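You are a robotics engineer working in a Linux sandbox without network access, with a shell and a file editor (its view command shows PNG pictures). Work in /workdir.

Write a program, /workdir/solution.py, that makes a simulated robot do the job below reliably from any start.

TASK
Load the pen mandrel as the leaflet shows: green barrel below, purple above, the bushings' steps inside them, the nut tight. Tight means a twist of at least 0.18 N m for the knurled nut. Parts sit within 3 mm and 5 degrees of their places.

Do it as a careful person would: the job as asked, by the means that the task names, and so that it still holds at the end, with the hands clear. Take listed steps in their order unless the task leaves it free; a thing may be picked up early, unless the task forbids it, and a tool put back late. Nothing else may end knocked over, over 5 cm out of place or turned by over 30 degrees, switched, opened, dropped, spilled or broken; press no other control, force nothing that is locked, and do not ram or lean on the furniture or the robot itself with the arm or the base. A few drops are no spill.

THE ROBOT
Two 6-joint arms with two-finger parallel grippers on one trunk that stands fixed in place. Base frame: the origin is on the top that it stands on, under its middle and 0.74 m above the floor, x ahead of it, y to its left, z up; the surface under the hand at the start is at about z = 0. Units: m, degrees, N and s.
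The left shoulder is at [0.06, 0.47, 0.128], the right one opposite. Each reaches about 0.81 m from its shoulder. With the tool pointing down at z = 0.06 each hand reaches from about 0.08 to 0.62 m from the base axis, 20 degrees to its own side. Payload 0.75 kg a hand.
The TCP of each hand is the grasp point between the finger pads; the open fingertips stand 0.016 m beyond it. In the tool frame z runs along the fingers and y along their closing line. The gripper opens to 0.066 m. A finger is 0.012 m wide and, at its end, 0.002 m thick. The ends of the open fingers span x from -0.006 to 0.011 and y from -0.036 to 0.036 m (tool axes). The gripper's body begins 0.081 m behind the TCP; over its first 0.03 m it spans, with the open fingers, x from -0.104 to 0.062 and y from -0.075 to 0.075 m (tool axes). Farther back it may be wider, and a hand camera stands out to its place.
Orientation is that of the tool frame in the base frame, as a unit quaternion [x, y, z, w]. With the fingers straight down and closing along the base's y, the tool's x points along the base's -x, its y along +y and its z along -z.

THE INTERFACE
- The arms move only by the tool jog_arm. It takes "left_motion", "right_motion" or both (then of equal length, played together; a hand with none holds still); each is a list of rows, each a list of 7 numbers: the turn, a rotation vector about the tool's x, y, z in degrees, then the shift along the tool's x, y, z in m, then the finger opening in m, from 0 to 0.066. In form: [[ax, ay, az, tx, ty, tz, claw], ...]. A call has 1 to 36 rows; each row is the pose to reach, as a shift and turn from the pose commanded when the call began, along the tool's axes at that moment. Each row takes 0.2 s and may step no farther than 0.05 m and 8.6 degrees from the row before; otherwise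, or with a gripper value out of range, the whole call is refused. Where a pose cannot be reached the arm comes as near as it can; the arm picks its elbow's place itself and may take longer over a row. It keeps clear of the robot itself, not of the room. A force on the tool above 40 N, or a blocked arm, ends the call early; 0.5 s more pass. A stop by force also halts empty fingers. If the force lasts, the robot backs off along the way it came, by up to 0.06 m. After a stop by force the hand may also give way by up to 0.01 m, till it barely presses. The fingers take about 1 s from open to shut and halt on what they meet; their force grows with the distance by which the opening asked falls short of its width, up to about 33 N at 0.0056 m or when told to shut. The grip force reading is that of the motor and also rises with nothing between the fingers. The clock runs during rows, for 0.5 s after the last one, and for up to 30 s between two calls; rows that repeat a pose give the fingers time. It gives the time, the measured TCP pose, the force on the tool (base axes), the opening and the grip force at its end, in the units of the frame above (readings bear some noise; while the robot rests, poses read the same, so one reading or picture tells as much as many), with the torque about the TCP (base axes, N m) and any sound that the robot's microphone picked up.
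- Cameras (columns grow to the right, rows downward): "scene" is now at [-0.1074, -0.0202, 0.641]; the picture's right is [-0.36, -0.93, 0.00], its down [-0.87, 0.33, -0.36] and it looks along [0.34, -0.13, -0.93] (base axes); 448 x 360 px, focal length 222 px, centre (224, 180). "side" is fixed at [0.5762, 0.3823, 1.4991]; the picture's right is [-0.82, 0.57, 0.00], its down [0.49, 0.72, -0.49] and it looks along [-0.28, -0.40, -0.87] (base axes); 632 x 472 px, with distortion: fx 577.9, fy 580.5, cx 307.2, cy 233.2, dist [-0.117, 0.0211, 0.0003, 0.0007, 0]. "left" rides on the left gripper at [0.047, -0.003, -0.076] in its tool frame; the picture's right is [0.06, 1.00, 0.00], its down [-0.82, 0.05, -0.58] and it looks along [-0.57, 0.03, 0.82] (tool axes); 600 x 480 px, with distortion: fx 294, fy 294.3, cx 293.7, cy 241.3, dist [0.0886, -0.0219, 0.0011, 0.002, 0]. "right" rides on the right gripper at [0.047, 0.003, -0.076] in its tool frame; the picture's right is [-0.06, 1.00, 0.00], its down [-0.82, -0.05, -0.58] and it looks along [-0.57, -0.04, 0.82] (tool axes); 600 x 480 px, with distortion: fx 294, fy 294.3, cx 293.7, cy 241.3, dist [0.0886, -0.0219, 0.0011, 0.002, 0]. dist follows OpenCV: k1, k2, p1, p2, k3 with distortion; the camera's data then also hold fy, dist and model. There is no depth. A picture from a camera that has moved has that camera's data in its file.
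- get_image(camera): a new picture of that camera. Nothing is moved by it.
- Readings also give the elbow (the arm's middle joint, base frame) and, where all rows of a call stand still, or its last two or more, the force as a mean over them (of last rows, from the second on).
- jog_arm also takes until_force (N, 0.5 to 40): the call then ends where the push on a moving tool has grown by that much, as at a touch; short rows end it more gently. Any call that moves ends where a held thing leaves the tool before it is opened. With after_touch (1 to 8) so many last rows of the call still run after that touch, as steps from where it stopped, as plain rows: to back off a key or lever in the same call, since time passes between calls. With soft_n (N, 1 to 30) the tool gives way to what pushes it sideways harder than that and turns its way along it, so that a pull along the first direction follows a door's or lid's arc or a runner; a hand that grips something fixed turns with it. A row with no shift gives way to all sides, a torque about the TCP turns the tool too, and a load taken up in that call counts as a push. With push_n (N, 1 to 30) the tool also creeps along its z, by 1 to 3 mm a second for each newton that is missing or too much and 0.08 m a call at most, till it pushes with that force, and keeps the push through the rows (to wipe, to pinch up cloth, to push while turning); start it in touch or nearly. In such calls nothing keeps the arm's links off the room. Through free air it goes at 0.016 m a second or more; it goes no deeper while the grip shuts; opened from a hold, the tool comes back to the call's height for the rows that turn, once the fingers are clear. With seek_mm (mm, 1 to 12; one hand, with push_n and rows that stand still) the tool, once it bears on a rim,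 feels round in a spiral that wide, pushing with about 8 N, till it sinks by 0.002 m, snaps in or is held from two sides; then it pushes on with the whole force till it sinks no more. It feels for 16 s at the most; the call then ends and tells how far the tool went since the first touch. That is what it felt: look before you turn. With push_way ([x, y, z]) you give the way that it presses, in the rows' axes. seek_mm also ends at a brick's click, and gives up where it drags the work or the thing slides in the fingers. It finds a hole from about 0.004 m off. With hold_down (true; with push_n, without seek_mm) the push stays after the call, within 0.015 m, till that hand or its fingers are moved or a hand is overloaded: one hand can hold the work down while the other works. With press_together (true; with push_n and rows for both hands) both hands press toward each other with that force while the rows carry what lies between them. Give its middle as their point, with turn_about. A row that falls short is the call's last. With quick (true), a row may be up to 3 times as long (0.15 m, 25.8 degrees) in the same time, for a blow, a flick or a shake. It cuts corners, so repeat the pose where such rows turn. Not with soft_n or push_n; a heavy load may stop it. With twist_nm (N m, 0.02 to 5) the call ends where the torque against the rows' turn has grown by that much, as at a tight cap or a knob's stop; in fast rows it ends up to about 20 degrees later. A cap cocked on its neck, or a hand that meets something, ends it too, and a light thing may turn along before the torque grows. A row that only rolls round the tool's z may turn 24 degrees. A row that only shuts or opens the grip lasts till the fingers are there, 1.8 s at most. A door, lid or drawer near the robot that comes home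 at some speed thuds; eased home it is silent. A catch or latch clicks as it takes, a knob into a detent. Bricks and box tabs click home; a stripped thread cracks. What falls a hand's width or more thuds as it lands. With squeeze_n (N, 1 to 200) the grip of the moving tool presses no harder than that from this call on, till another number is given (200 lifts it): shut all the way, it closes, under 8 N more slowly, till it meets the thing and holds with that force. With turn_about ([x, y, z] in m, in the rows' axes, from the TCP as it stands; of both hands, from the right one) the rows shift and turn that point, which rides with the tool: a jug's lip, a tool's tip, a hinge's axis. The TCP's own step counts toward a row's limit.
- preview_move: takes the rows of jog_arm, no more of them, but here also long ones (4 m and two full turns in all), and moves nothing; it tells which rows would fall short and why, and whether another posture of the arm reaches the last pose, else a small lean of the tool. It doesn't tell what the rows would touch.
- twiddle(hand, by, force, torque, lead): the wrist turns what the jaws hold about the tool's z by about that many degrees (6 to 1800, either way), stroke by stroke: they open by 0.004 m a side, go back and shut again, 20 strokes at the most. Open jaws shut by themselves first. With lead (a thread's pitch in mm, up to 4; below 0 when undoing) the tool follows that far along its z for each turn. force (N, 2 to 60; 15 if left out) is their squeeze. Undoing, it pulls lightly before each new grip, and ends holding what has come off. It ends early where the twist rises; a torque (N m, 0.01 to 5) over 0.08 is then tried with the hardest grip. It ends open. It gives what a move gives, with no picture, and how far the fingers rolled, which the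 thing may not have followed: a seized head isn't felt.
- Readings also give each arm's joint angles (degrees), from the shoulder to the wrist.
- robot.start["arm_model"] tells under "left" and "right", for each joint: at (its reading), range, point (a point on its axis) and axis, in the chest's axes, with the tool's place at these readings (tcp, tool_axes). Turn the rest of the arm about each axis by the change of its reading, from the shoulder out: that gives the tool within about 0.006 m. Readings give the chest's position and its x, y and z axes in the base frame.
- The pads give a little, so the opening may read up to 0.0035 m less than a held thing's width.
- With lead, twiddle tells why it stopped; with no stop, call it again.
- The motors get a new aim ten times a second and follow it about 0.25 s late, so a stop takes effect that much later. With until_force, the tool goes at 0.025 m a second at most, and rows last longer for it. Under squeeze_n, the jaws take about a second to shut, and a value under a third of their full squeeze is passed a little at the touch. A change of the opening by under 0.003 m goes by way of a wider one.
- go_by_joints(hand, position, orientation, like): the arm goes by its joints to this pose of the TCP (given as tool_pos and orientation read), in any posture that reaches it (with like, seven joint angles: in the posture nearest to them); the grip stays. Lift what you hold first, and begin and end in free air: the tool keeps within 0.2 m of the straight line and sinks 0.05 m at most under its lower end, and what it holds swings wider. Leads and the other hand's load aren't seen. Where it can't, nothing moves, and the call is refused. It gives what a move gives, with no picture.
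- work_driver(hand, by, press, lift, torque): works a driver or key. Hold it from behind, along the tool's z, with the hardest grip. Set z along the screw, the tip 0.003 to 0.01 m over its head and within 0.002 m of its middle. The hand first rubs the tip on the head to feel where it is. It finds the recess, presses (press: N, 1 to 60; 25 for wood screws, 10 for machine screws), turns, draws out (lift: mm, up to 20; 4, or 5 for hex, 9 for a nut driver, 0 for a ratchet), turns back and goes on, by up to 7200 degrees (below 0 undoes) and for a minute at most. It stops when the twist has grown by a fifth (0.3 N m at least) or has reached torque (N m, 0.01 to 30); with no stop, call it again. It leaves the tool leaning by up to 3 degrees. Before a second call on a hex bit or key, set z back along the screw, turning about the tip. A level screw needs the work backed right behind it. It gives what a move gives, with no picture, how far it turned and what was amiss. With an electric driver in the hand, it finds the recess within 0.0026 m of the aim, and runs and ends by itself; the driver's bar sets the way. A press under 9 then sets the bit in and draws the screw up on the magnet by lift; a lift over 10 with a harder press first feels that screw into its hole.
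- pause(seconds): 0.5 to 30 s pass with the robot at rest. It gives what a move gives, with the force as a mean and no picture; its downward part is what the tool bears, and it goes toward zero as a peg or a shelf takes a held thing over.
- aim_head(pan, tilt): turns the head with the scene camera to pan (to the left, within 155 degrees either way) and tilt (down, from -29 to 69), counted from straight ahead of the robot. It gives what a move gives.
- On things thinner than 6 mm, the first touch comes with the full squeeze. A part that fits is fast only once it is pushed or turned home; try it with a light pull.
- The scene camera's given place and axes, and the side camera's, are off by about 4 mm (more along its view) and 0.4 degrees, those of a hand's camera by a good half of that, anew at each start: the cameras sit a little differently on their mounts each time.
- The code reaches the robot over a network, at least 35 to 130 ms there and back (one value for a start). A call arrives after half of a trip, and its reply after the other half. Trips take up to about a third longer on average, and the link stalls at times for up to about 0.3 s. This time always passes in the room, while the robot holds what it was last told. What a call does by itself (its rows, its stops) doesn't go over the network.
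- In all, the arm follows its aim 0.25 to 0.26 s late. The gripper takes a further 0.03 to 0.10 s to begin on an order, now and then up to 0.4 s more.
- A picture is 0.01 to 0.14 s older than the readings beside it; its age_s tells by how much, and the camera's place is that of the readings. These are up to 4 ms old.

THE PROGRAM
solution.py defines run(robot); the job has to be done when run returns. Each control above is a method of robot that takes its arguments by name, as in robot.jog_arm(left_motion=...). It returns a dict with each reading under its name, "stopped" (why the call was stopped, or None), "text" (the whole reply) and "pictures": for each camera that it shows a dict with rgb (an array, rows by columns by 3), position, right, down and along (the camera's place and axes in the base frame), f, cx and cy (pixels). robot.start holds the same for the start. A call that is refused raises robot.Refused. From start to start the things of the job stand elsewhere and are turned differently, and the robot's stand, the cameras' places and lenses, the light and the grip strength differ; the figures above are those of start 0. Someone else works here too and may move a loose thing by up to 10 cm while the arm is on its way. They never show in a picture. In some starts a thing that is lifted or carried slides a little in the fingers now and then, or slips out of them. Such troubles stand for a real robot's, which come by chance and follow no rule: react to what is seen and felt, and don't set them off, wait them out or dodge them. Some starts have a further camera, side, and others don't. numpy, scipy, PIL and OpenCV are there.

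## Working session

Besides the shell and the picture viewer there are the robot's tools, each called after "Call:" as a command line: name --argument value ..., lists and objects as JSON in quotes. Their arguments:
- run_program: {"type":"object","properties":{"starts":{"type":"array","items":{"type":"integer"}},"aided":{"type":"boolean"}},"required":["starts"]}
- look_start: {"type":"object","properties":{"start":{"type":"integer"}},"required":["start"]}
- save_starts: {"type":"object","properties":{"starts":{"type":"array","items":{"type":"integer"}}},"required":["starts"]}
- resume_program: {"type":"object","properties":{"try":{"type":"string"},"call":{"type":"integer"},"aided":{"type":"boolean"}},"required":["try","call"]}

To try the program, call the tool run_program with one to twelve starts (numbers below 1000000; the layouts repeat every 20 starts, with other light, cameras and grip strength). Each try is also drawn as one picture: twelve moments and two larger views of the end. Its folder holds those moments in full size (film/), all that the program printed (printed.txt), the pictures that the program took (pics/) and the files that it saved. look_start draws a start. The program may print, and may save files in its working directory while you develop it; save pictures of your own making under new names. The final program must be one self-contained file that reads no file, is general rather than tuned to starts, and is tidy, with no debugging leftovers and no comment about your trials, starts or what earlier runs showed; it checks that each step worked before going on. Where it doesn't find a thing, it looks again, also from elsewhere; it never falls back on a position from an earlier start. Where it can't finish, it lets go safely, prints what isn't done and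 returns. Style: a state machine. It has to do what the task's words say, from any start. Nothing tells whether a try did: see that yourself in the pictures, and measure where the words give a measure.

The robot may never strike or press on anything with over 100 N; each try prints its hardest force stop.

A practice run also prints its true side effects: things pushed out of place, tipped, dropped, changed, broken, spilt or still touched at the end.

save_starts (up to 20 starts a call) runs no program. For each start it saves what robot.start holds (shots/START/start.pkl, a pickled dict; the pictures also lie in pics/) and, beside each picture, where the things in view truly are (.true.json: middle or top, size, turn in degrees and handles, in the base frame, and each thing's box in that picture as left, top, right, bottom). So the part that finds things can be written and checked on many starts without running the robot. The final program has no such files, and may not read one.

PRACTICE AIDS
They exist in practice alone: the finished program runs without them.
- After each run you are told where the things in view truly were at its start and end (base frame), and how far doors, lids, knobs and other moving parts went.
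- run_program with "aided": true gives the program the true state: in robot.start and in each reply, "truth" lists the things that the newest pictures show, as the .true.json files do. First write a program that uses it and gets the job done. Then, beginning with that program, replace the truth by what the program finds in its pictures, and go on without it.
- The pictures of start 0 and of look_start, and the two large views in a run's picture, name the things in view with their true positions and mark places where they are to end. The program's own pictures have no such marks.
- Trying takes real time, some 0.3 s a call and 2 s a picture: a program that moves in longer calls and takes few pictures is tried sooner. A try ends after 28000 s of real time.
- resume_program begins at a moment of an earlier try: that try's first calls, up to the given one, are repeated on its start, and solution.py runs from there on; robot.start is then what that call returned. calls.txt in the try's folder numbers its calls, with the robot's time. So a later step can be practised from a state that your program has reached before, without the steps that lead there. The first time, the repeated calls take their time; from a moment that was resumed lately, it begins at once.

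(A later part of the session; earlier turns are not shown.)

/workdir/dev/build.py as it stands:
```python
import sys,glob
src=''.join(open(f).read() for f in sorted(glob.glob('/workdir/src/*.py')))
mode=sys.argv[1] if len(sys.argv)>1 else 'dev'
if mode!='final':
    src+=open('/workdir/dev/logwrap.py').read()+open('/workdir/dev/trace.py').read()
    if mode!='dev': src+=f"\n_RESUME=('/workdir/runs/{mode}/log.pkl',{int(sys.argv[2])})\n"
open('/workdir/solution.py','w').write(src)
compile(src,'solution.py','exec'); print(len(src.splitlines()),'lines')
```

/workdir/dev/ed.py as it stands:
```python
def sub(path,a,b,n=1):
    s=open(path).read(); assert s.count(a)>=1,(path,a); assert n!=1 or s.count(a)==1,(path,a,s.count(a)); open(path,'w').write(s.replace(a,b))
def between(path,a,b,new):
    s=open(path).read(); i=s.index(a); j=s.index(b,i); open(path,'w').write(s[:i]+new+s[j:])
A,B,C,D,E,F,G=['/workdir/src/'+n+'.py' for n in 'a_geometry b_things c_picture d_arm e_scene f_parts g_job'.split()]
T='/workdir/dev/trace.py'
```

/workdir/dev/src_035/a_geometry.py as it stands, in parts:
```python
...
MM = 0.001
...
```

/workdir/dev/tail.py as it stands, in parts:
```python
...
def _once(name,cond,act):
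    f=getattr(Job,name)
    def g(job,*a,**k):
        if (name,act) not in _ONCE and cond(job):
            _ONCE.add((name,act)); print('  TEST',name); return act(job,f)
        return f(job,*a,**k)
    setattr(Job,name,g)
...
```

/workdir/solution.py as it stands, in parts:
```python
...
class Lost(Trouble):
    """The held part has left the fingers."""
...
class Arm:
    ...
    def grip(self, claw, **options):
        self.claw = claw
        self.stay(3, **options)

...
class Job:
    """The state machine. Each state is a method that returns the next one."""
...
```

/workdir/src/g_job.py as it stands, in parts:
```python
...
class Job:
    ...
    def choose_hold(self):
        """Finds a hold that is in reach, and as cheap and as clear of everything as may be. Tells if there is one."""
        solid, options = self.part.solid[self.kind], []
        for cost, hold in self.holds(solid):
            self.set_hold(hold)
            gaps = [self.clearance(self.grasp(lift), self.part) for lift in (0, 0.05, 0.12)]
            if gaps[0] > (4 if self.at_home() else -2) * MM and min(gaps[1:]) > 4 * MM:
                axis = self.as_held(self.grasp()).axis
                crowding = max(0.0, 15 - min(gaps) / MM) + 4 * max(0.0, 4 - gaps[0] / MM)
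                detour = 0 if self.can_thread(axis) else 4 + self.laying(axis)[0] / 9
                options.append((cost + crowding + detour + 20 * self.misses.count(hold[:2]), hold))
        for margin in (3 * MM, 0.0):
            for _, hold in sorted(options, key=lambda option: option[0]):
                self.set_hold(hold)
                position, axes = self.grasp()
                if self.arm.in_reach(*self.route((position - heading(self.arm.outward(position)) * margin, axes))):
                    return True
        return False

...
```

```bash
cd /workdir/dev; cp -r ../src src_036; cat nut.py; python nut.py 036 | cut -c1-200; for s in 154 155; do echo == $s; grep -n -B3 -A14 "left the" ../runs/036_start$s/trace.txt | cut -c1-150 | head -30; done; grep -E '^\[[0-9]+\] t=' ../runs/036_start145/trace.txt | awk '{print $1,$3}' | tr '\n' ' '
```

```text
import sys,re,glob
for d in sorted(glob.glob(f'/workdir/runs/{sys.argv[1]}_start*')):
    out=[];
    for l in open(d+'/trace.txt'):
        m=re.search(r"\('k', [^)]*\], (-?\d+)\.0, \d+\)",l); s=re.search(r"\('m', [^)]*\], (-?\d+)\.0, \d+\)",l)
        rel=(int(m[1])-int(s[1]))%360 if m and s else None
        if re.search(r'\] t=.* (run_down|tighten|finish)',l): out.append('|'+l.split()[2][0].upper())
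        elif 'took' in l: out.append(f'@{rel}')
        elif 'back' in l and rel is not None: out.append(f'@{rel}')
        elif 'rolled' in l: w=l.split(); out.append(('' if w[1]=='True' else '!')+w[4].replace('0.','.'))
        elif 'rise knurled' in l: out.append('rise '+l.split()[-1])
    s=' '.join(out); print(d[-11:],s.count('|R'),s[s.rfind('|R',0,s.find('|T')):])
36_start144 7 |R @None !-.12 |T @None .21 .17 .15 .22 .23 .23 .21 .27 .27 .31 .27 .18 |T @None .25 .29 .35 rise 0.5 |F
36_start145 7 |R @None !-.12 |T @None .19 .17 .23 .22 .21 .16 .08 .1 .09 .0 .12 .2 |T @None .24 .24 .28 .31 .3 rise 0.0 |F
36_start146 7 |R @None !-.15 |T @None .21 .19 .22 .17 .15 .11 .13 .07 .05 .07 .18 .12 |T @None .22 .23 .25 .26 .2 .23 .24 .24 .17 .2 .18 .15 |T @None .28 .33 .33 rise 0.8 |F
36_start147 7 |R @None !-.11 |T @None .17 .19 .23 .22 .22 .27 .31 .28 .28 .25 .31 rise 0.0 |F
36_start148 7 |R @None !-.1 |T @None .15 .17 .18 .19 .2 .21 .24 .22 .26 .24 .19 .14 |T @None .19 .32 .3 rise 0.5 |F
36_start149 7 |R @None !-.02 |T @None .16 .25 .25 .24 .31 .29 rise 0.8 |F
36_start150 7 |R @None !-.17 |T @None .17 .17 .23 .2 .25 .3 .25 .3 rise 0.5 |F
36_start151 7 |R @None !-.09 |T @None .19 .19 .21 .27 .25 .2 .18 .15 .1 .1 .0 .01 |T @None .26 .24 .28 .33 .32 rise 1.0 |F
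36_start152 7 |R @None !-.14 |T @None .13 .14 .16 .2 .2 .2 .23 .27 .25 .29 .3 rise 0.2 |F
36_start153 7 |R @None !-.09 |T @None .22 .23 .27 .25 .3 .31 rise 0.8 |F
36_start154 7 |R @None !-.12 |T @None .16 .18 .18 .17 .17 .13 .14 .1 .07 .08 .16 .19 |T @None .24 .25 .24 .23 .3 .26 .21 .25 .22 .19 .16 .16 |T @None .26 .32 .35 rise 1.0 |F
36_start155 7 |R @None !-.1 |T @None .16 .17 .18 .16 .19 .16 .18 .21 .29 .25 .21 .29 rise 0.2 |F
== 154
262-   [444] {'squeeze_n': 200} p [ 0.2005 -0.4656  0.0366] f [1.5, -0.6, 0.3] tz -0.08 w 0.0272 
263-      r_read 0.1381 [  1.5 -23.2 153.7   3.7  56.4  -3.8]
264-[445] t=371.7 carry knurled nut
265:the part left the fingers
266-[446] t=374.2 recover knurled nut
267-[446] t=374.2 get_clear knurled nut
268-[449] t=378.5 take_stock knurled nut
269-      rod [-0.3  0.1 -0.   0.5  0.7  0.8] agr 0.84
270-      rise knurled nut None
271-[451] t=383.1 search knurled nut
272-      bare 25 [-40, -30, -60, -50, -70, -80]
273-      fallen 0.77 [ 0.211 -0.497  0.028] -> [ 0.212 -0.495  0.028] tilt 90 yaw -88
274-      fallen 0.70 [ 0.212 -0.495  0.028] -> [ 0.212 -0.495  0.028] tilt 90 yaw -88
275-      true []
276-[573] t=474.9 choose knurled nut
277-[573] t=474.9 approach knurled nut
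278-      gap 6.4      hold swing 90 lean 0 edge -0.5 LIES 12
279-      locate_fallen 0.64 by [ 0.8 -0.   0. ]
== 155
266-   [403] {'squeeze_n': 200} p [ 0.2038 -0.4615  0.0358] f [1.3, 0.0, 5.3] tz 0.02 w 0.027 
267-      r_read 0.1366 [  3.3 -22.1 152.9   1.3  57.6  -0.9]
268-[404] t=395.2 carry knurled nut
269:the part left the fingers
270-[405] t=397.9 recover knurled nut
271-[405] t=397.9 get_clear knurled nut
272-[408] t=403.4 take_stock knurled nut
273-      rod [-0.2 -0.   0.   0.   1.   0.3] agr 0.78
274-      rise knurled nut None
275-[410] t=408.2 search knurled nut
276-      bare 25 [-50, -40, -60, -80, -70, -30]
277-      fallen 0.90 [ 0.213 -0.454  0.034] -> [ 0.215 -0.457  0.023] tilt 0 yaw 0
278-      fallen 0.94 [ 0.215 -0.457  0.023] -> [ 0.215 -0.457  0.022] tilt 0 yaw 0
279-      true []
280-[535] t=499.5 choose knurled nut
281-[535] t=499.5 approach knurled nut
282-      gap 2.8      hold swing 12 lean 0 edge 2.0 
283-      locate knurled nut 0.66 by [ 0.4 -0.2 -0.5]
[0] find_mandrel [1] survey [32] choose [32] approach [35] line_up [37] pick_up [42] carry [44] thread [52] lower [52] lean_to [59] let_go [61] check [63] choose [63] approach [306] line_up [424] pick_up [431] carry [433] thread [441] lower [441] lean_to [448] let_go [450] check [452] choose [452] approach [455] line_up [456] pick_up [461] carry [463] thread [469] lower [469] lean_to [482] let_go [484] check [486] choose [486] approach [489] line_up [490] pick_up [497] carry [499] thread [506] lower [507] let_go [509] check [511] choose [511] approach [514] line_up [515] pick_up [521] carry [523] thread [528] lower [535] let_go [537] check [539] choose [539] approach [542] line_up [543] pick_up [549] carry [551] thread [559] lower [560] let_go [562] check [564] choose [564] approach [567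] line_up [568] pick_up [575] carry [577] thread [584] lower [585] let_go [587] check [589] choose [589] approach [603] line_up [615] pick_up [622] carry [624] start_nut [632] run_down [649] run_down [662] run_down [679] run_down [696] run_down [710] run_down [725] run_down [742] tighten [770] tighten [791] let_go [793] check [796] finish 
```

View /workdir/runs/036_start154/film.png

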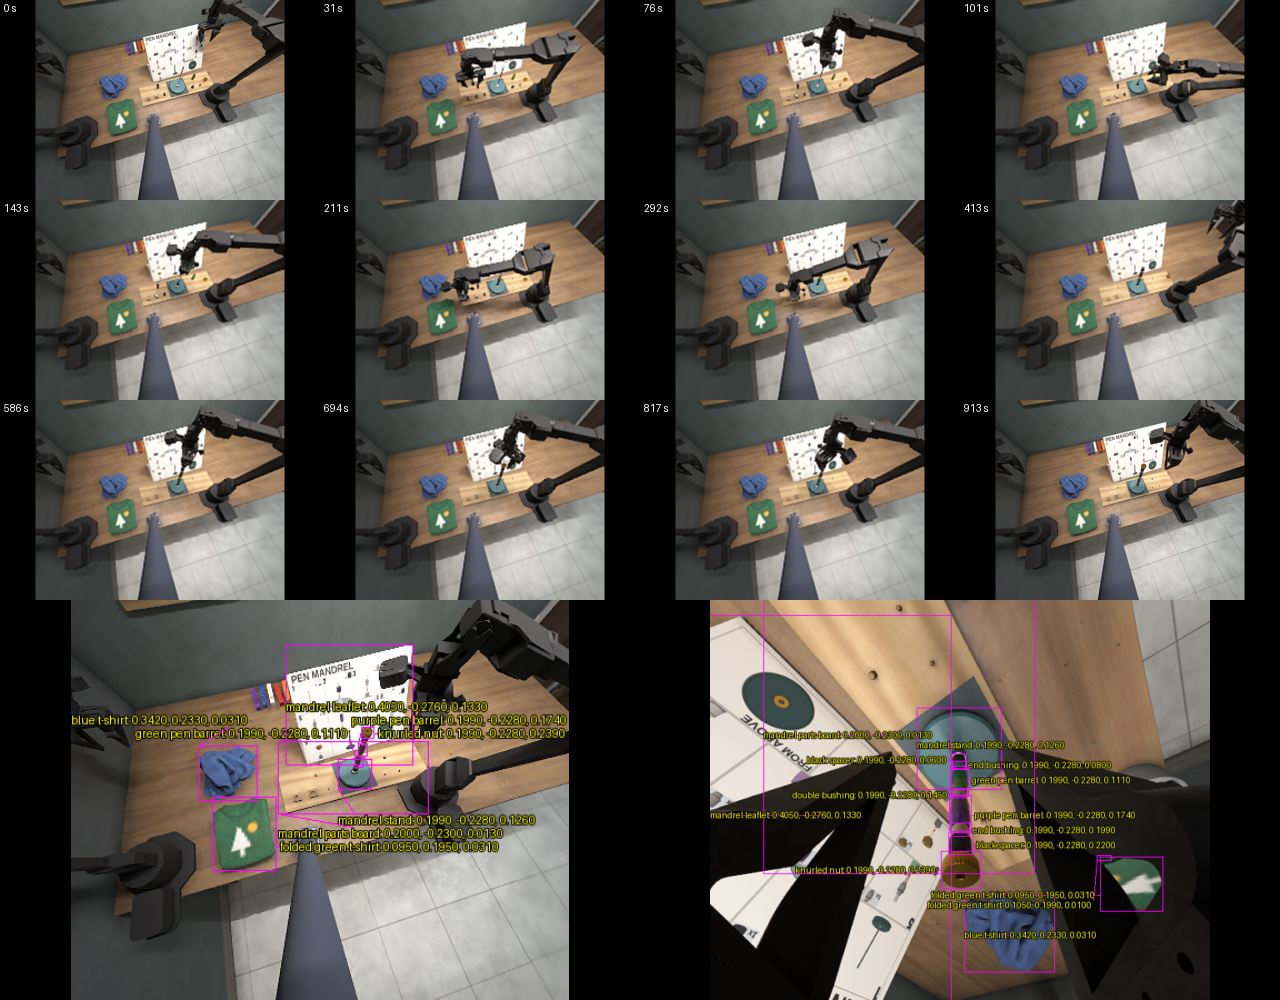

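```bash
cd /workdir/dev; awk '/^\[63\]/,/^\[433\]/' ../runs/036_start145/trace.txt | cut -c1-170 | head -60
```

```text
[63] t=100.8 choose lower end bushing
[63] t=100.8 approach lower end bushing
      gap 10.2      hold swing 0 lean -16 edge 5.0 
      locate lower end bushing 0.85 by [-0.1  0.7 -0.4]
      locate upper end bushing 0.66 by [-0.1  0.   0.1]
      locate double bushing 0.71 by [ 0.3 -3.   0.2]
      locate black spacer 0.58 by [ 1.2 -1.1 -0.2]
[306] t=129.3 line_up lower end bushing
      gap 6.0      hold swing 12 lean -16 edge 5.0 
[424] t=142.0 pick_up lower end bushing
      settle True [-0.  -0.2 -0.1  0.8  1.1 -0.3]
      locate lower end bushing 0.80 by [ 0.1  0.2 -0.8]
      settle True [ 0.1 -0.1  0.2 -0.3  0.6  0.2]
   [430] {'squeeze_n': 200} p [ 0.1755 -0.399   0.0316] f [5.7, 2.9, 0.4] tz 0.06 w 0.0148 
      r_read 0.1267 [ 34.7 -16.4 150.8   1.2  61.7  -3.8]
[431] t=149.8 carry lower end bushing
      held 0.84 foot by [-1.4 -0.3 -0.3] axis [15.9 -0. ] -> [21.6  0.1]
      rod [-0.4  0.3  0.   1.1  1.7 -0.7] agr 0.70
[433] t=153.8 thread lower end bushing
```

```bash
cd /workdir/runs; for d in 036_* 029_* 027_*; do echo -n "$d "; awk '/choose lower/,/carry lower/' $d/trace.txt | grep -E "hold swing|^\[[0-9]+\] t|r_read" | sed -E 's/ +/ /g; s/t=[0-9.]+ //; s/lower end bushing//; s/(r_read [0-9.]+).*/\1/' | awk '/r_read/{r=$2;next}{printf "%s",$0}END{print " r",r}' | cut -c1-220; done
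```

```text
036_start144 [64] choose [64] approach  gap 11.2 hold swing 3 lean -16 edge 2.0 [134] line_up  gap 10.3 hold swing 6 lean -16 edge 2.0 [206] pick_up [211] carry  r 0.1277
036_start145 [63] choose [63] approach  gap 10.2 hold swing 0 lean -16 edge 5.0 [306] line_up  gap 6.0 hold swing 12 lean -16 edge 5.0 [424] pick_up [431] carry  r 0.1267
036_start146 [68] choose [68] approach  gap 15.3 hold swing -9 lean -16 edge 0.0 [110] line_up  gap 14.4 hold swing -6 lean -16 edge 0.0 [147] pick_up [154] carry  r 0.1285
036_start147 [65] choose [65] approach  gap 11.8 hold swing 3 lean -16 edge 2.0 [135] line_up  gap 9.2 hold swing 6 lean -16 edge 2.0 [207] pick_up [213] carry  r 0.1292
036_start148 [61] choose [61] approach  gap 11.1 hold swing 3 lean -16 edge 2.0 [130] line_up  gap 10.0 hold swing 0 lean -16 edge 3.5 [206] pick_up [211] carry  r 0.1288
036_start149 [64] choose [64] approach  gap 13.6 hold swing 3 lean -16 edge 0.0 [112] line_up  gap 11.2 hold swing 6 lean -16 edge 0.0 [170] pick_up [175] carry  r 0.1276
036_start150 [62] choose [62] approach  gap 11.1 hold swing -9 lean -16 edge 5.0 [151] line_up  gap 10.1 hold swing -9 lean -16 edge 5.0 [238] pick_up [251] carry  r 0.1310
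036_start151 [64] choose [64] approach  gap 12.4 hold swing -3 lean -16 edge 3.5 [138] line_up  gap 11.4 hold swing 0 lean -16 edge 2.0 [202] pick_up [210] carry  r 0.1278
036_start152 [62] choose [62] approach  gap 15.3 hold swing -3 lean -16 edge 0.0 [92] line_up  gap 11.6 hold swing 0 lean -16 edge 2.0 [155] pick_up [161] carry  r 0.1296
036_start153 [58] choose [58] approach  gap 13.2 hold swing -3 lean -16 edge 2.0 [119] line_up  gap 12.1 hold swing 0 lean -16 edge 2.0 [181] pick_up [187] carry  r 0.1272
036_start154 [62] choose [62] approach  gap 10.3 hold swing 6 lean -16 edge 3.5 [147] line_up  gap 6.5 hold swing 6 lean -16 edge 5.0 [249] pick_up [255] carry  r 0.1298
036_start155 [60] choose [60] approach  gap 13.1 hold swing 0 lean -16 edge 2.0 [122] line_up  gap 10.9 hold swing 0 lean -16 edge 3.5 [196] pick_up [202] carry  r 0.1285
029_start132  r 
029_start133  r 
029_start134  r 
029_start135  r 
029_start136  r 
029_start137  r 
029_start138  r 
029_start139  r 
029_start140  r 
029_start141  r 
029_start142  r 
029_start143  r 
027_start120 [68] choose [68] approach  hold swing 3 lean -16 edge 3.5 [148] line_up  hold swing 9 lean -16 edge 3.5 [244] pick_up [249] carry  r 0.1282
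027_start121 [67] choose [67] approach  hold swing 3 lean -16 edge 2.0 [134] line_up  hold swing 3 lean -16 edge 2.0 [202] pick_up [207] carry  r 0.1279
027_start122 [66] choose [66] approach  hold swing 3 lean -16 edge 3.5 [146] line_up  hold swing 9 lean -16 edge 2.0 [223] pick_up [231] carry  r 0.1261
027_start123 [63] choose [63] approach  hold swing 0 lean -16 edge 2.0 [125] line_up  hold swing 0 lean -16 edge 3.5 [200] pick_up [206] carry  r 0.1290
027_start124 [61] choose [61] approach  hold swing 3 lean -16 edge 0.0 [99] line_up  hold swing 6 lean -16 edge 3.5 [183] pick_up [188] carry  r 0.1280
027_start125 [78] choose [78] approach  hold swing 12 lean -16 edge 5.0 [195] line_up  hold swing 12 lean -16 edge 3.5 [295] pick_up [301] carry  r 0.1267
027_start126 [60] choose [60] approach  hold swing -3 lean -16 edge 0.0 [94] line_up  hold swing -6 lean -16 edge 0.0 [133] pick_up [138] carry  r 0.1280
027_start127 [62] choose [62] approach  hold swing 0 lean -16 edge 3.5 [139] line_up  hold swing 3 lean -16 edge 2.0 [208] pick_up [214] carry  r 0.1283
027_start128 [62] choose [62] approach  hold swing 3 lean -16 edge 2.0 [128] line_up  hold swing 6 lean -16 edge 0.0 [186] pick_up [191] carry  r 0.1250
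027_start129 [80] choose [80] approach  hold swing 3 lean -16 edge 2.0 [147] line_up  hold swing 10 lean -16 edge 0.0 [215] pick_up [220] carry  r 0.1259
027_start130 [60] choose [60] approach  hold swing -9 lean -16 edge 2.0 [122] line_up  hold swing -10 lean -16 edge 0.0 [168] pick_up [173] carry  r 0.1247
027_start131 [62] choose [62] approach  hold swing -3 lean -16 edge 2.0 [121] line_up  hold swing -3 lean -16 edge 2.0 [180] pick_up [187] carry  r 0.1275awk: fatal: cannot open file `029_start132/trace.txt' for reading: No such file or directory
awk: fatal: cannot open file `029_start133/trace.txt' for reading: No such file or directory
awk: fatal: cannot open file `029_start134/trace.txt' for reading: No such file or directory
awk: fatal: cannot open file `029_start135/trace.txt' for reading: No such file or directory
awk: fatal: cannot open file `029_start136/trace.txt' for reading: No such file or directory
awk: fatal: cannot open file `029_start137/trace.txt' for reading: No such file or directory
awk: fatal: cannot open file `029_start138/trace.txt' for reading: No such file or directory
awk: fatal: cannot open file `029_start139/trace.txt' for reading: No such file or directory
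awk: fatal: cannot open file `029_start140/trace.txt' for reading: No such file or directory
awk: fatal: cannot open file `029_start141/trace.txt' for reading: No such file or directory
awk: fatal: cannot open file `029_start142/trace.txt' for reading: No such file or directory
awk: fatal: cannot open file `029_start143/trace.txt' for reading: No such file or directory
```

```bash
cd /workdir/dev; cat > p.py <<'E'
from ed import *
sub(G,'for margin in (3 * MM, 0.0):','for margin in (3 * MM, 0.0, -3 * MM):')
E
python p.py; cat tail.py; cat tail_slip.py | head -40; cat trace.py | head -50
```

```text
import os
_START=int(os.getcwd().split('start')[-1]) if 'start' in os.getcwd() else 0
_ONCE=set()
def _once(name,cond,act):
    f=getattr(Job,name)
    def g(job,*a,**k):
        if (name,act) not in _ONCE and cond(job):
            _ONCE.add((name,act)); print('  TEST',name); return act(job,f)
        return f(job,*a,**k)
    setattr(Job,name,g)
def _mv(job,f): raise Moved('test: moved')
def _belief(job,f):
    for so in job.part.solid.values(): so.foot=so.foot+[0.,.03,0]
    return f(job)
def _stuck(job,f):
    A=job.arm; job.lean_to(LEAN); seat=at_height(job.tip,job.seat.foot[2]); job.down_to(seat+.012*UP)
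    A.move(job.carrying(seat+.011*UP+heading(job.yaw+90)*.006)); A.move(job.carrying(seat+.005*UP+heading(job.yaw+90)*.006),pace=.003); job.let_go(); return job.check
def _give(job,f): job.troubles[job.loaded]=PATIENCE; raise Trouble('test: give up')
def _nutmiss(job,f): job.tip=job.tip+heading(job.yaw)*.0035; return f(job)
def _nuttrouble(job,f): raise Trouble('test: nut')
if _START==60:
    _once('choose',lambda j:j.loaded==4,_mv); _once('thread',lambda j:j.loaded==6,_mv)
    _once('run_down',lambda j:j.strokes==3,_mv)
if _START==61:
    _once('approach',lambda j:j.loaded==4,_belief); _once('lower',lambda j:j.loaded==2,_stuck); _once('lower',lambda j:j.loaded==4,lambda j,f:_stuck(j,f))
    _once('start_nut',lambda j:True,_nutmiss); _once('run_down',lambda j:j.strokes==2,_nuttrouble)
if _START==62: _once('thread',lambda j:j.loaded==2,_give)

import os
_START=int(os.getcwd().split('start')[-1]) if 'start' in os.getcwd() else 0
_DROP={_START%7,(_START+3)%7}; _LAST=max(_DROP)
_carry=Job.carry
def _slip(job):
    if job.loaded not in _DROP: return _carry(job)
    _DROP.remove(job.loaded); A=job.arm
    z=.10+.08*np.random.default_rng(_START*10+job.loaded).random()
    path=A.path(job.route(job.carrying(job.scene.tip+OVER_TIP*UP,0)),.02)
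    A.follow([p for p in path[:1+next(i for i,p in enumerate(path) if p[0][2]>z)]])
    print('  TEST drop',job.kind.name,A.position)
    A.held=None; A.grip(OPEN); raise Lost('test: dropped')
Job.carry=_slip
_choose=Job.choose
Job.choose=lambda job: job.finish if job.loaded>_LAST else _choose(job)
PATIENCE=3


# ---- dev tracing
import time as _time, functools as _ft
np.set_printoptions(precision=4, suppress=True, linewidth=200)
_N=[0]
import builtins as _bi
_TF=open('trace.txt','w',buffering=1)
def print(*a,**k):
    k.pop('flush',None); _bi.print(*a,file=_TF,**k)
    if a and not str(a[0]).startswith((' ','[')): _bi.print(f'[{len(_LOG.calls)-1}]',*a)
def _ov(name,pic,sets,around=None,half=110,sc=2):
    im=cv2.resize((255*(pic.rgb[...,::-1]/255.)**.75).astype(np.uint8),None,fx=sc,fy=sc,interpolation=cv2.INTER_CUBIC)
    for edges,col in zip(sets,[(0,0,255),(0,255,255),(255,255,0)]):
        uv=pic.project(edges[:,:3]); ok=pic.shows(uv)
        for u in (uv[ok]+.5)*sc-.5: cv2.circle(im,(int(round(u[0]*16)),int(round(u[1]*16))),13,col,-1,cv2.LINE_AA,4)
    if around is not None:
        c=(np.clip(pic.project(around),half,pic.size-half)*sc).astype(int); h=half*sc
        im=im[c[1]-h:c[1]+h,c[0]-h:c[0]+h]
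    im=im[::-1,::-1].copy(); _N[0]+=1
    cv2.putText(im,f'{_N[0]} c{len(_LOG.calls)-1} {name}',(3,16),0,.55,(255,255,255),2)
    cv2.imwrite(f'ov{_N[0]:03d}_{name.split()[0]}.jpg',im,[1,92])
def _wrap(owner,name,after,before=None):
    f=owner[name] if isinstance(owner,dict) else getattr(owner,name,None)
    if f is None: return
    @_ft.wraps(f)
    def g(*a,**k):
        if before: before(*a,**k)
        r=f(*a,**k)
        if after: after(r,*a,**k)
        return r
    if isinstance(owner,dict): owner[name]=g
    else: setattr(owner,name,g)
def _truth(job):
    for n,kw,r in reversed(_LOG.calls):
        if r.get('truth'):
            st=[t for t in r['truth'] if t['name']=='mandrel stand']
            if not st: return
            c=np.array(st[0]['centre'])
            o=[f"{t['name']} {((np.array(t['centre'])-c)[:2]*1e3).round().tolist()} z{t.get('foot_top_z')} t{t.get('tilt')}" for t in r['truth'] if np.linalg.norm((np.array(t['centre'])-c)[:2])<.03 and 'board' not in t['name'] and 'stand' not in t['name']]
            print('      truth:',c[:2],'yaw',st[0]['yaw'],'; '.join(o)); return
def _state(name):
    def before(job,*a,**k):
        print(f"[{len(_LOG.calls)-1}] t={getattr(job.arm,'reply',{}).get('time')} {name}", ORDER[job.loaded].name if job.loaded<8 else '',flush=True)
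    _wrap(Job,name,None,before)
for _n in 'find_mandrel survey search choose approach line_up pick_up carry thread lower check reseat screw finish lean_to feel_in back_off take_stock get_clear let_go refind recover give_up put_down lay_out confirm tighten start_nut run_down'.split(): _state(_n)
def _call(r,arm,control,**k):
    rep=arm.reply
    x=[a for a in rep['text'].split('\n') if not a.startswith(('stops so','time','left_','right_','chest','head','right joints','left joints'))]
    opts={a:b for a,b in k.items() if a not in('right_motion','push_way')}
```

```bash
cd /workdir/dev; sed -e 's/==60/==240/; s/==61/==241/; s/==62/==242/' tail.py > tail_fault.py; cat >> tail_fault.py <<'E'
def _drop():
    def act(job,f):
        A=job.arm; A.held=None; A.grip(A.opening+.006); raise Lost('test: dropped over the rod')
    return act
def _stand(job,f):
    job.scene.foot=job.scene.foot+[.02,.04,0]; job.tip=job.tip+[.02,.04,0]; return f(job)
def _stop(n):
    c=Job.choose; Job.choose=lambda job: job.finish if job.loaded>n else c(job)
if _START==243:
    for n in (0,2): _once('thread',lambda j,n=n:j.loaded==n,_drop())
    _stop(2)
if _START==244:
    _once('thread',lambda j:j.loaded==5,_drop()); _once('start_nut',lambda j:True,_drop())
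if _START==245:
    _once('carry',lambda j:j.loaded==1,_stand); _once('check',lambda j:j.loaded==2,lambda j,f:_stand(j,f)); _stop(3)
E
python build.py dev; cat tail_fault.py >> ../solution.py
```

```text
2004 lines
```

Call:
run_program --starts '[240,241,242,243,244,245]' --aided true

```text
start 240: the program ran to its end; ended at 961 s after 832 calls; force stops 0; side effects: none; picture: runs/037_start240/film.png
truly, at the start (base frame, m): green pen barrel middle [0.235, -0.37, 0.041], turned 90.0 degrees; purple pen barrel middle [0.235, -0.09, 0.036], turned 90.0 degrees; knurled nut middle [0.2, -0.46, 0.023], turned -90.0 degrees; mandrel leaflet middle [0.423, -0.329, 0.133], turned -91.0 degrees; blue t-shirt middle [0.342, 0.233, 0.031]; mandrel stand middle [0.2, -0.23, 0.126], turned -90.0 degrees; mandrel parts board middle [0.2, -0.23, 0.013], turned -90.0 degrees; folded green t-shirt middle [0.095, 0.195, 0.031], turned -89.0 degrees
truly, at the end (base frame, m): black spacer middle [0.202, -0.232, 0.22], turned 55.0 degrees; end bushing middle [0.202, -0.232, 0.08], turned 91.0 degrees; green pen barrel middle [0.203, -0.232, 0.111], turned 127.0 degrees; double bushing middle [0.202, -0.232, 0.145], turned 56.0 degrees; purple pen barrel middle [0.203, -0.231, 0.174], turned 92.0 degrees; end bushing middle [0.202, -0.232, 0.199], turned 65.0 degrees; black spacer middle [0.202, -0.232, 0.06], turned 95.0 degrees; knurled nut middle [0.202, -0.232, 0.239], turned 27.0 degrees; mandrel stand middle [0.202, -0.232, 0.126], turned -94.0 degrees; blue t-shirt middle [0.342, 0.233, 0.031]; mandrel parts board middle [0.2, -0.23, 0.013], turned -90.0 degrees; mandrel leaflet middle [0.423, -0.329, 0.133], turned -91.0 degrees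; folded green t-shirt middle [0.095, 0.195, 0.031], turned -89.0 degrees
[289] test: moved
[515] test: moved
[645] test: moved

start 241: the program ran to its end; ended at 1238 s after 1046 calls; force stops 0; side effects: none; picture: runs/037_start241/film.png
truly, at the start (base frame, m): black spacer middle [0.165, -0.12, 0.024], turned 90.0 degrees; end bushing middle [0.165, -0.4, 0.025], turned 90.0 degrees; green pen barrel middle [0.235, -0.37, 0.041], turned 90.0 degrees; double bushing middle [0.165, 0.0, 0.03], turned 90.0 degrees; purple pen barrel middle [0.235, -0.09, 0.036], turned 90.0 degrees; end bushing middle [0.165, -0.06, 0.027], turned 90.0 degrees; black spacer middle [0.165, -0.34, 0.024], turned 90.0 degrees; knurled nut middle [0.2, -0.46, 0.023], turned -90.0 degrees; mandrel leaflet middle [0.404, -0.265, 0.133], turned -93.0 degrees; blue t-shirt middle [0.342, 0.233, 0.031]; mandrel stand middle [0.2, -0.23, 0.126], turned -90.0 degrees; red t-shirt middle [0.668, -0.323, 0.031]; mandrel parts board middle [0.2, -0.23, 0.013], turned -90.0 degrees; folded green t-shirt middle [0.095, 0.195, 0.031], turned -89.0 degrees; folded green t-shirt middle [0.105, 0.199, 0.01], turned -91.0 degrees
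truly, at the end (base frame, m): black spacer middle [0.2, -0.231, 0.22], turned 50.0 degrees; end bushing middle [0.2, -0.231, 0.08], turned 95.0 degrees; green pen barrel middle [0.2, -0.231, 0.111], turned 131.0 degrees; double bushing middle [0.2, -0.231, 0.145], turned 58.0 degrees; purple pen barrel middle [0.2, -0.23, 0.174], turned 94.0 degrees; end bushing middle [0.2, -0.231, 0.199], turned 68.0 degrees; black spacer middle [0.2, -0.231, 0.06], turned 59.0 degrees; knurled nut middle [0.2, -0.231, 0.239], turned -21.0 degrees; mandrel stand middle [0.2, -0.231, 0.126], turned -92.0 degrees; blue t-shirt middle [0.342, 0.233, 0.031]; mandrel parts board middle [0.199, -0.23, 0.013], turned -90.0 degrees; mandrel leaflet middle [0.41, -0.264, 0.133], turned -91.0 degrees; folded green t-shirt middle [0.095, 0.195, 0.031], turned -89.0 degrees; folded green t-shirt middle [0.105, 0.199, 0.01], turned -91.0 degrees
[317] what was taken for the purple barrel is not there
[317] no purple barrel is to be had
[555] the knurled nut does not find the rod's tip
[569] the nut is not on the rod's tip
[712] the part left the fingers
[916] test: nut

start 242: the program ran to its end; ended at 175 s after 246 calls; force stops 0; side effects: none; picture: runs/037_start242/film.png
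truly, at the start (base frame, m): black spacer middle [0.165, -0.12, 0.024], turned 90.0 degrees; green pen barrel middle [0.235, -0.37, 0.041], turned 90.0 degrees; purple pen barrel middle [0.235, -0.09, 0.036], turned 90.0 degrees; black spacer middle [0.165, -0.34, 0.024], turned 90.0 degrees; knurled nut middle [0.2, -0.46, 0.023], turned -90.0 degrees; mandrel leaflet middle [0.419, -0.326, 0.133], turned -93.0 degrees; blue t-shirt middle [0.342, 0.233, 0.031]; red t-shirt middle [0.668, -0.323, 0.031]; mandrel stand middle [0.2, -0.23, 0.126], turned -90.0 degrees; mandrel parts board middle [0.2, -0.23, 0.013], turned -90.0 degrees; folded green t-shirt middle [0.095, 0.195, 0.031], turned -89.0 degrees; folded green t-shirt middle [0.105, 0.199, 0.01], turned -91.0 degrees
truly, at the end (base frame, m): black spacer middle [0.165, -0.12, 0.024], turned 90.0 degrees; end bushing middle [0.2, -0.23, 0.081], turned 93.0 degrees; green pen barrel middle [0.236, -0.37, 0.041], turned 109.0 degrees; purple pen barrel middle [0.235, -0.09, 0.036], turned 90.0 degrees; end bushing middle [0.165, -0.06, 0.027], turned 90.0 degrees; black spacer middle [0.2, -0.23, 0.06], turned 95.0 degrees; knurled nut middle [0.2, -0.46, 0.023], turned -90.0 degrees; mandrel leaflet middle [0.419, -0.326, 0.133], turned -93.0 degrees; blue t-shirt middle [0.342, 0.233, 0.031]; mandrel stand middle [0.2, -0.23, 0.126], turned -90.0 degrees; mandrel parts board middle [0.2, -0.23, 0.013], turned -90.0 degrees; folded green t-shirt middle [0.095, 0.195, 0.031], turned -89.0 degrees; folded green t-shirt middle [0.105, 0.199, 0.01], turned -91.0 degrees
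[240] test: give up
[246] Not done: green barrel, double bushing, purple barrel, upper end bushing, black spacer, knurled nut

start 243: the program ran to its end; ended at 176 s after 198 calls; force stops 0; side effects: none; picture: runs/037_start243/film.png
truly, at the start (base frame, m): black spacer middle [0.165, -0.12, 0.024], turned 90.0 degrees; green pen barrel middle [0.235, -0.37, 0.041], turned 90.0 degrees; purple pen barrel middle [0.235, -0.09, 0.036], turned 90.0 degrees; black spacer middle [0.165, -0.34, 0.024], turned 90.0 degrees; knurled nut middle [0.2, -0.46, 0.023], turned -90.0 degrees; mandrel leaflet middle [0.439, -0.282, 0.133], turned -95.0 degrees; blue t-shirt middle [0.342, 0.233, 0.031]; mandrel stand middle [0.2, -0.23, 0.126], turned -90.0 degrees; red t-shirt middle [0.668, -0.323, 0.031]; mandrel parts board middle [0.2, -0.23, 0.013], turned -90.0 degrees; folded green t-shirt middle [0.095, 0.195, 0.031], turned -89.0 degrees; folded green t-shirt middle [0.105, 0.199, 0.01], turned -91.0 degrees
truly, at the end (base frame, m): black spacer middle [0.165, -0.12, 0.024], turned 90.0 degrees; end bushing middle [0.2, -0.23, 0.08], turned 132.0 degrees; green pen barrel middle [0.201, -0.229, 0.111], turned 132.0 degrees; purple pen barrel middle [0.235, -0.09, 0.036], turned 90.0 degrees; end bushing middle [0.165, -0.06, 0.027], turned 90.0 degrees; black spacer middle [0.2, -0.23, 0.06], turned 138.0 degrees; knurled nut middle [0.2, -0.46, 0.023], turned -90.0 degrees; mandrel stand middle [0.2, -0.23, 0.126], turned -90.0 degrees; mandrel parts board middle [0.2, -0.23, 0.013], turned -90.0 degrees; blue t-shirt middle [0.342, 0.233, 0.031]; mandrel leaflet middle [0.439, -0.282, 0.133], turned -95.0 degrees; folded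 green t-shirt middle [0.095, 0.195, 0.031], turned -89.0 degrees; folded green t-shirt middle [0.105, 0.199, 0.01], turned -91.0 degrees
[45] test: dropped over the rod
[180] test: dropped over the rod
[198] Not done: double bushing, purple barrel, upper end bushing, black spacer, knurled nut

start 244: the program ran to its end; ended at 959 s after 807 calls; force stops 0; side effects: none; picture: runs/037_start244/film.png
truly, at the start (base frame, m): black spacer middle [0.165, -0.12, 0.024], turned 90.0 degrees; green pen barrel middle [0.235, -0.37, 0.041], turned 90.0 degrees; purple pen barrel middle [0.235, -0.09, 0.036], turned 90.0 degrees; black spacer middle [0.165, -0.34, 0.024], turned 90.0 degrees; knurled nut middle [0.2, -0.46, 0.023], turned -90.0 degrees; mandrel leaflet middle [0.424, -0.329, 0.133], turned -98.0 degrees; blue t-shirt middle [0.342, 0.233, 0.031]; red t-shirt middle [0.668, -0.323, 0.031]; mandrel stand middle [0.2, -0.23, 0.126], turned -90.0 degrees; mandrel parts board middle [0.2, -0.23, 0.013], turned -90.0 degrees; folded green t-shirt middle [0.095, 0.195, 0.031], turned -89.0 degrees; folded green t-shirt middle [0.105, 0.199, 0.01], turned -91.0 degrees
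truly, at the end (base frame, m): black spacer middle [0.204, -0.234, 0.22], turned 59.0 degrees; end bushing middle [0.204, -0.234, 0.08], turned 108.0 degrees; green pen barrel middle [0.204, -0.235, 0.111], turned 115.0 degrees; double bushing middle [0.204, -0.234, 0.145], turned 46.0 degrees; purple pen barrel middle [0.204, -0.234, 0.174], turned 68.0 degrees; end bushing middle [0.204, -0.234, 0.199], turned -4.0 degrees; black spacer middle [0.204, -0.234, 0.06], turned 44.0 degrees; knurled nut middle [0.204, -0.234, 0.239], turned -38.0 degrees; mandrel stand middle [0.204, -0.234, 0.126], turned -105.0 degrees; blue t-shirt middle [0.342, 0.233, 0.031]; mandrel parts board middle [0.2, -0.23, 0.013], turned -90.0 degrees; mandrel leaflet middle [0.424, -0.329, 0.133], turned -98.0 degrees; folded green t-shirt middle [0.095, 0.195, 0.031], turned -89.0 degrees; folded green t-shirt middle [0.105, 0.199, 0.01], turned -91.0 degrees
[367] test: dropped over the rod
[617] test: dropped over the rod

start 245: the program ran to its end; ended at 400 s after 434 calls; force stops 0; side effects: none; picture: runs/037_start245/film.png
truly, at the start (base frame, m): black spacer middle [0.165, -0.12, 0.024], turned 90.0 degrees; green pen barrel middle [0.235, -0.37, 0.041], turned 90.0 degrees; double bushing middle [0.165, 0.0, 0.03], turned 90.0 degrees; purple pen barrel middle [0.235, -0.09, 0.036], turned 90.0 degrees; end bushing middle [0.165, -0.06, 0.027], turned 90.0 degrees; black spacer middle [0.165, -0.34, 0.024], turned 90.0 degrees; knurled nut middle [0.2, -0.46, 0.023], turned -90.0 degrees; mandrel leaflet middle [0.429, -0.304, 0.133], turned -82.0 degrees; blue t-shirt middle [0.342, 0.233, 0.031]; red t-shirt middle [0.668, -0.323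, 0.031]; mandrel stand middle [0.2, -0.23, 0.126], turned -90.0 degrees; mandrel parts board middle [0.2, -0.23, 0.013], turned -90.0 degrees; folded green t-shirt middle [0.095, 0.195, 0.031], turned -89.0 degrees; folded green t-shirt middle [0.105, 0.199, 0.01], turned -91.0 degrees
truly, at the end (base frame, m): black spacer middle [0.165, -0.12, 0.024], turned 90.0 degrees; end bushing middle [0.2, -0.23, 0.08], turned 95.0 degrees; green pen barrel middle [0.2, -0.23, 0.111], turned 131.0 degrees; double bushing middle [0.2, -0.23, 0.145], turned 71.0 degrees; purple pen barrel middle [0.235, -0.09, 0.036], turned 90.0 degrees; end bushing middle [0.165, -0.06, 0.027], turned 90.0 degrees; black spacer middle [0.2, -0.23, 0.06], turned 59.0 degrees; knurled nut middle [0.2, -0.46, 0.023], turned -90.0 degrees; mandrel stand middle [0.2, -0.23, 0.126], turned -90.0 degrees; mandrel parts board middle [0.2, -0.23, 0.013], turned -90.0 degrees; blue t-shirt middle [0.342, 0.233, 0.031]; mandrel leaflet middle [0.429, -0.304, 0.133], turned -82.0 degrees; folded green t-shirt middle [0.095, 0.195, 0.031], turned -89.0 degrees; folded green t-shirt middle [0.105, 0.199, 0.01], turned -91.0 degrees
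[281] the mandrel is not where it was
[367] the mandrel is not where it was
[434] Not done: purple barrel, upper end bushing, black spacer, knurled nut
```

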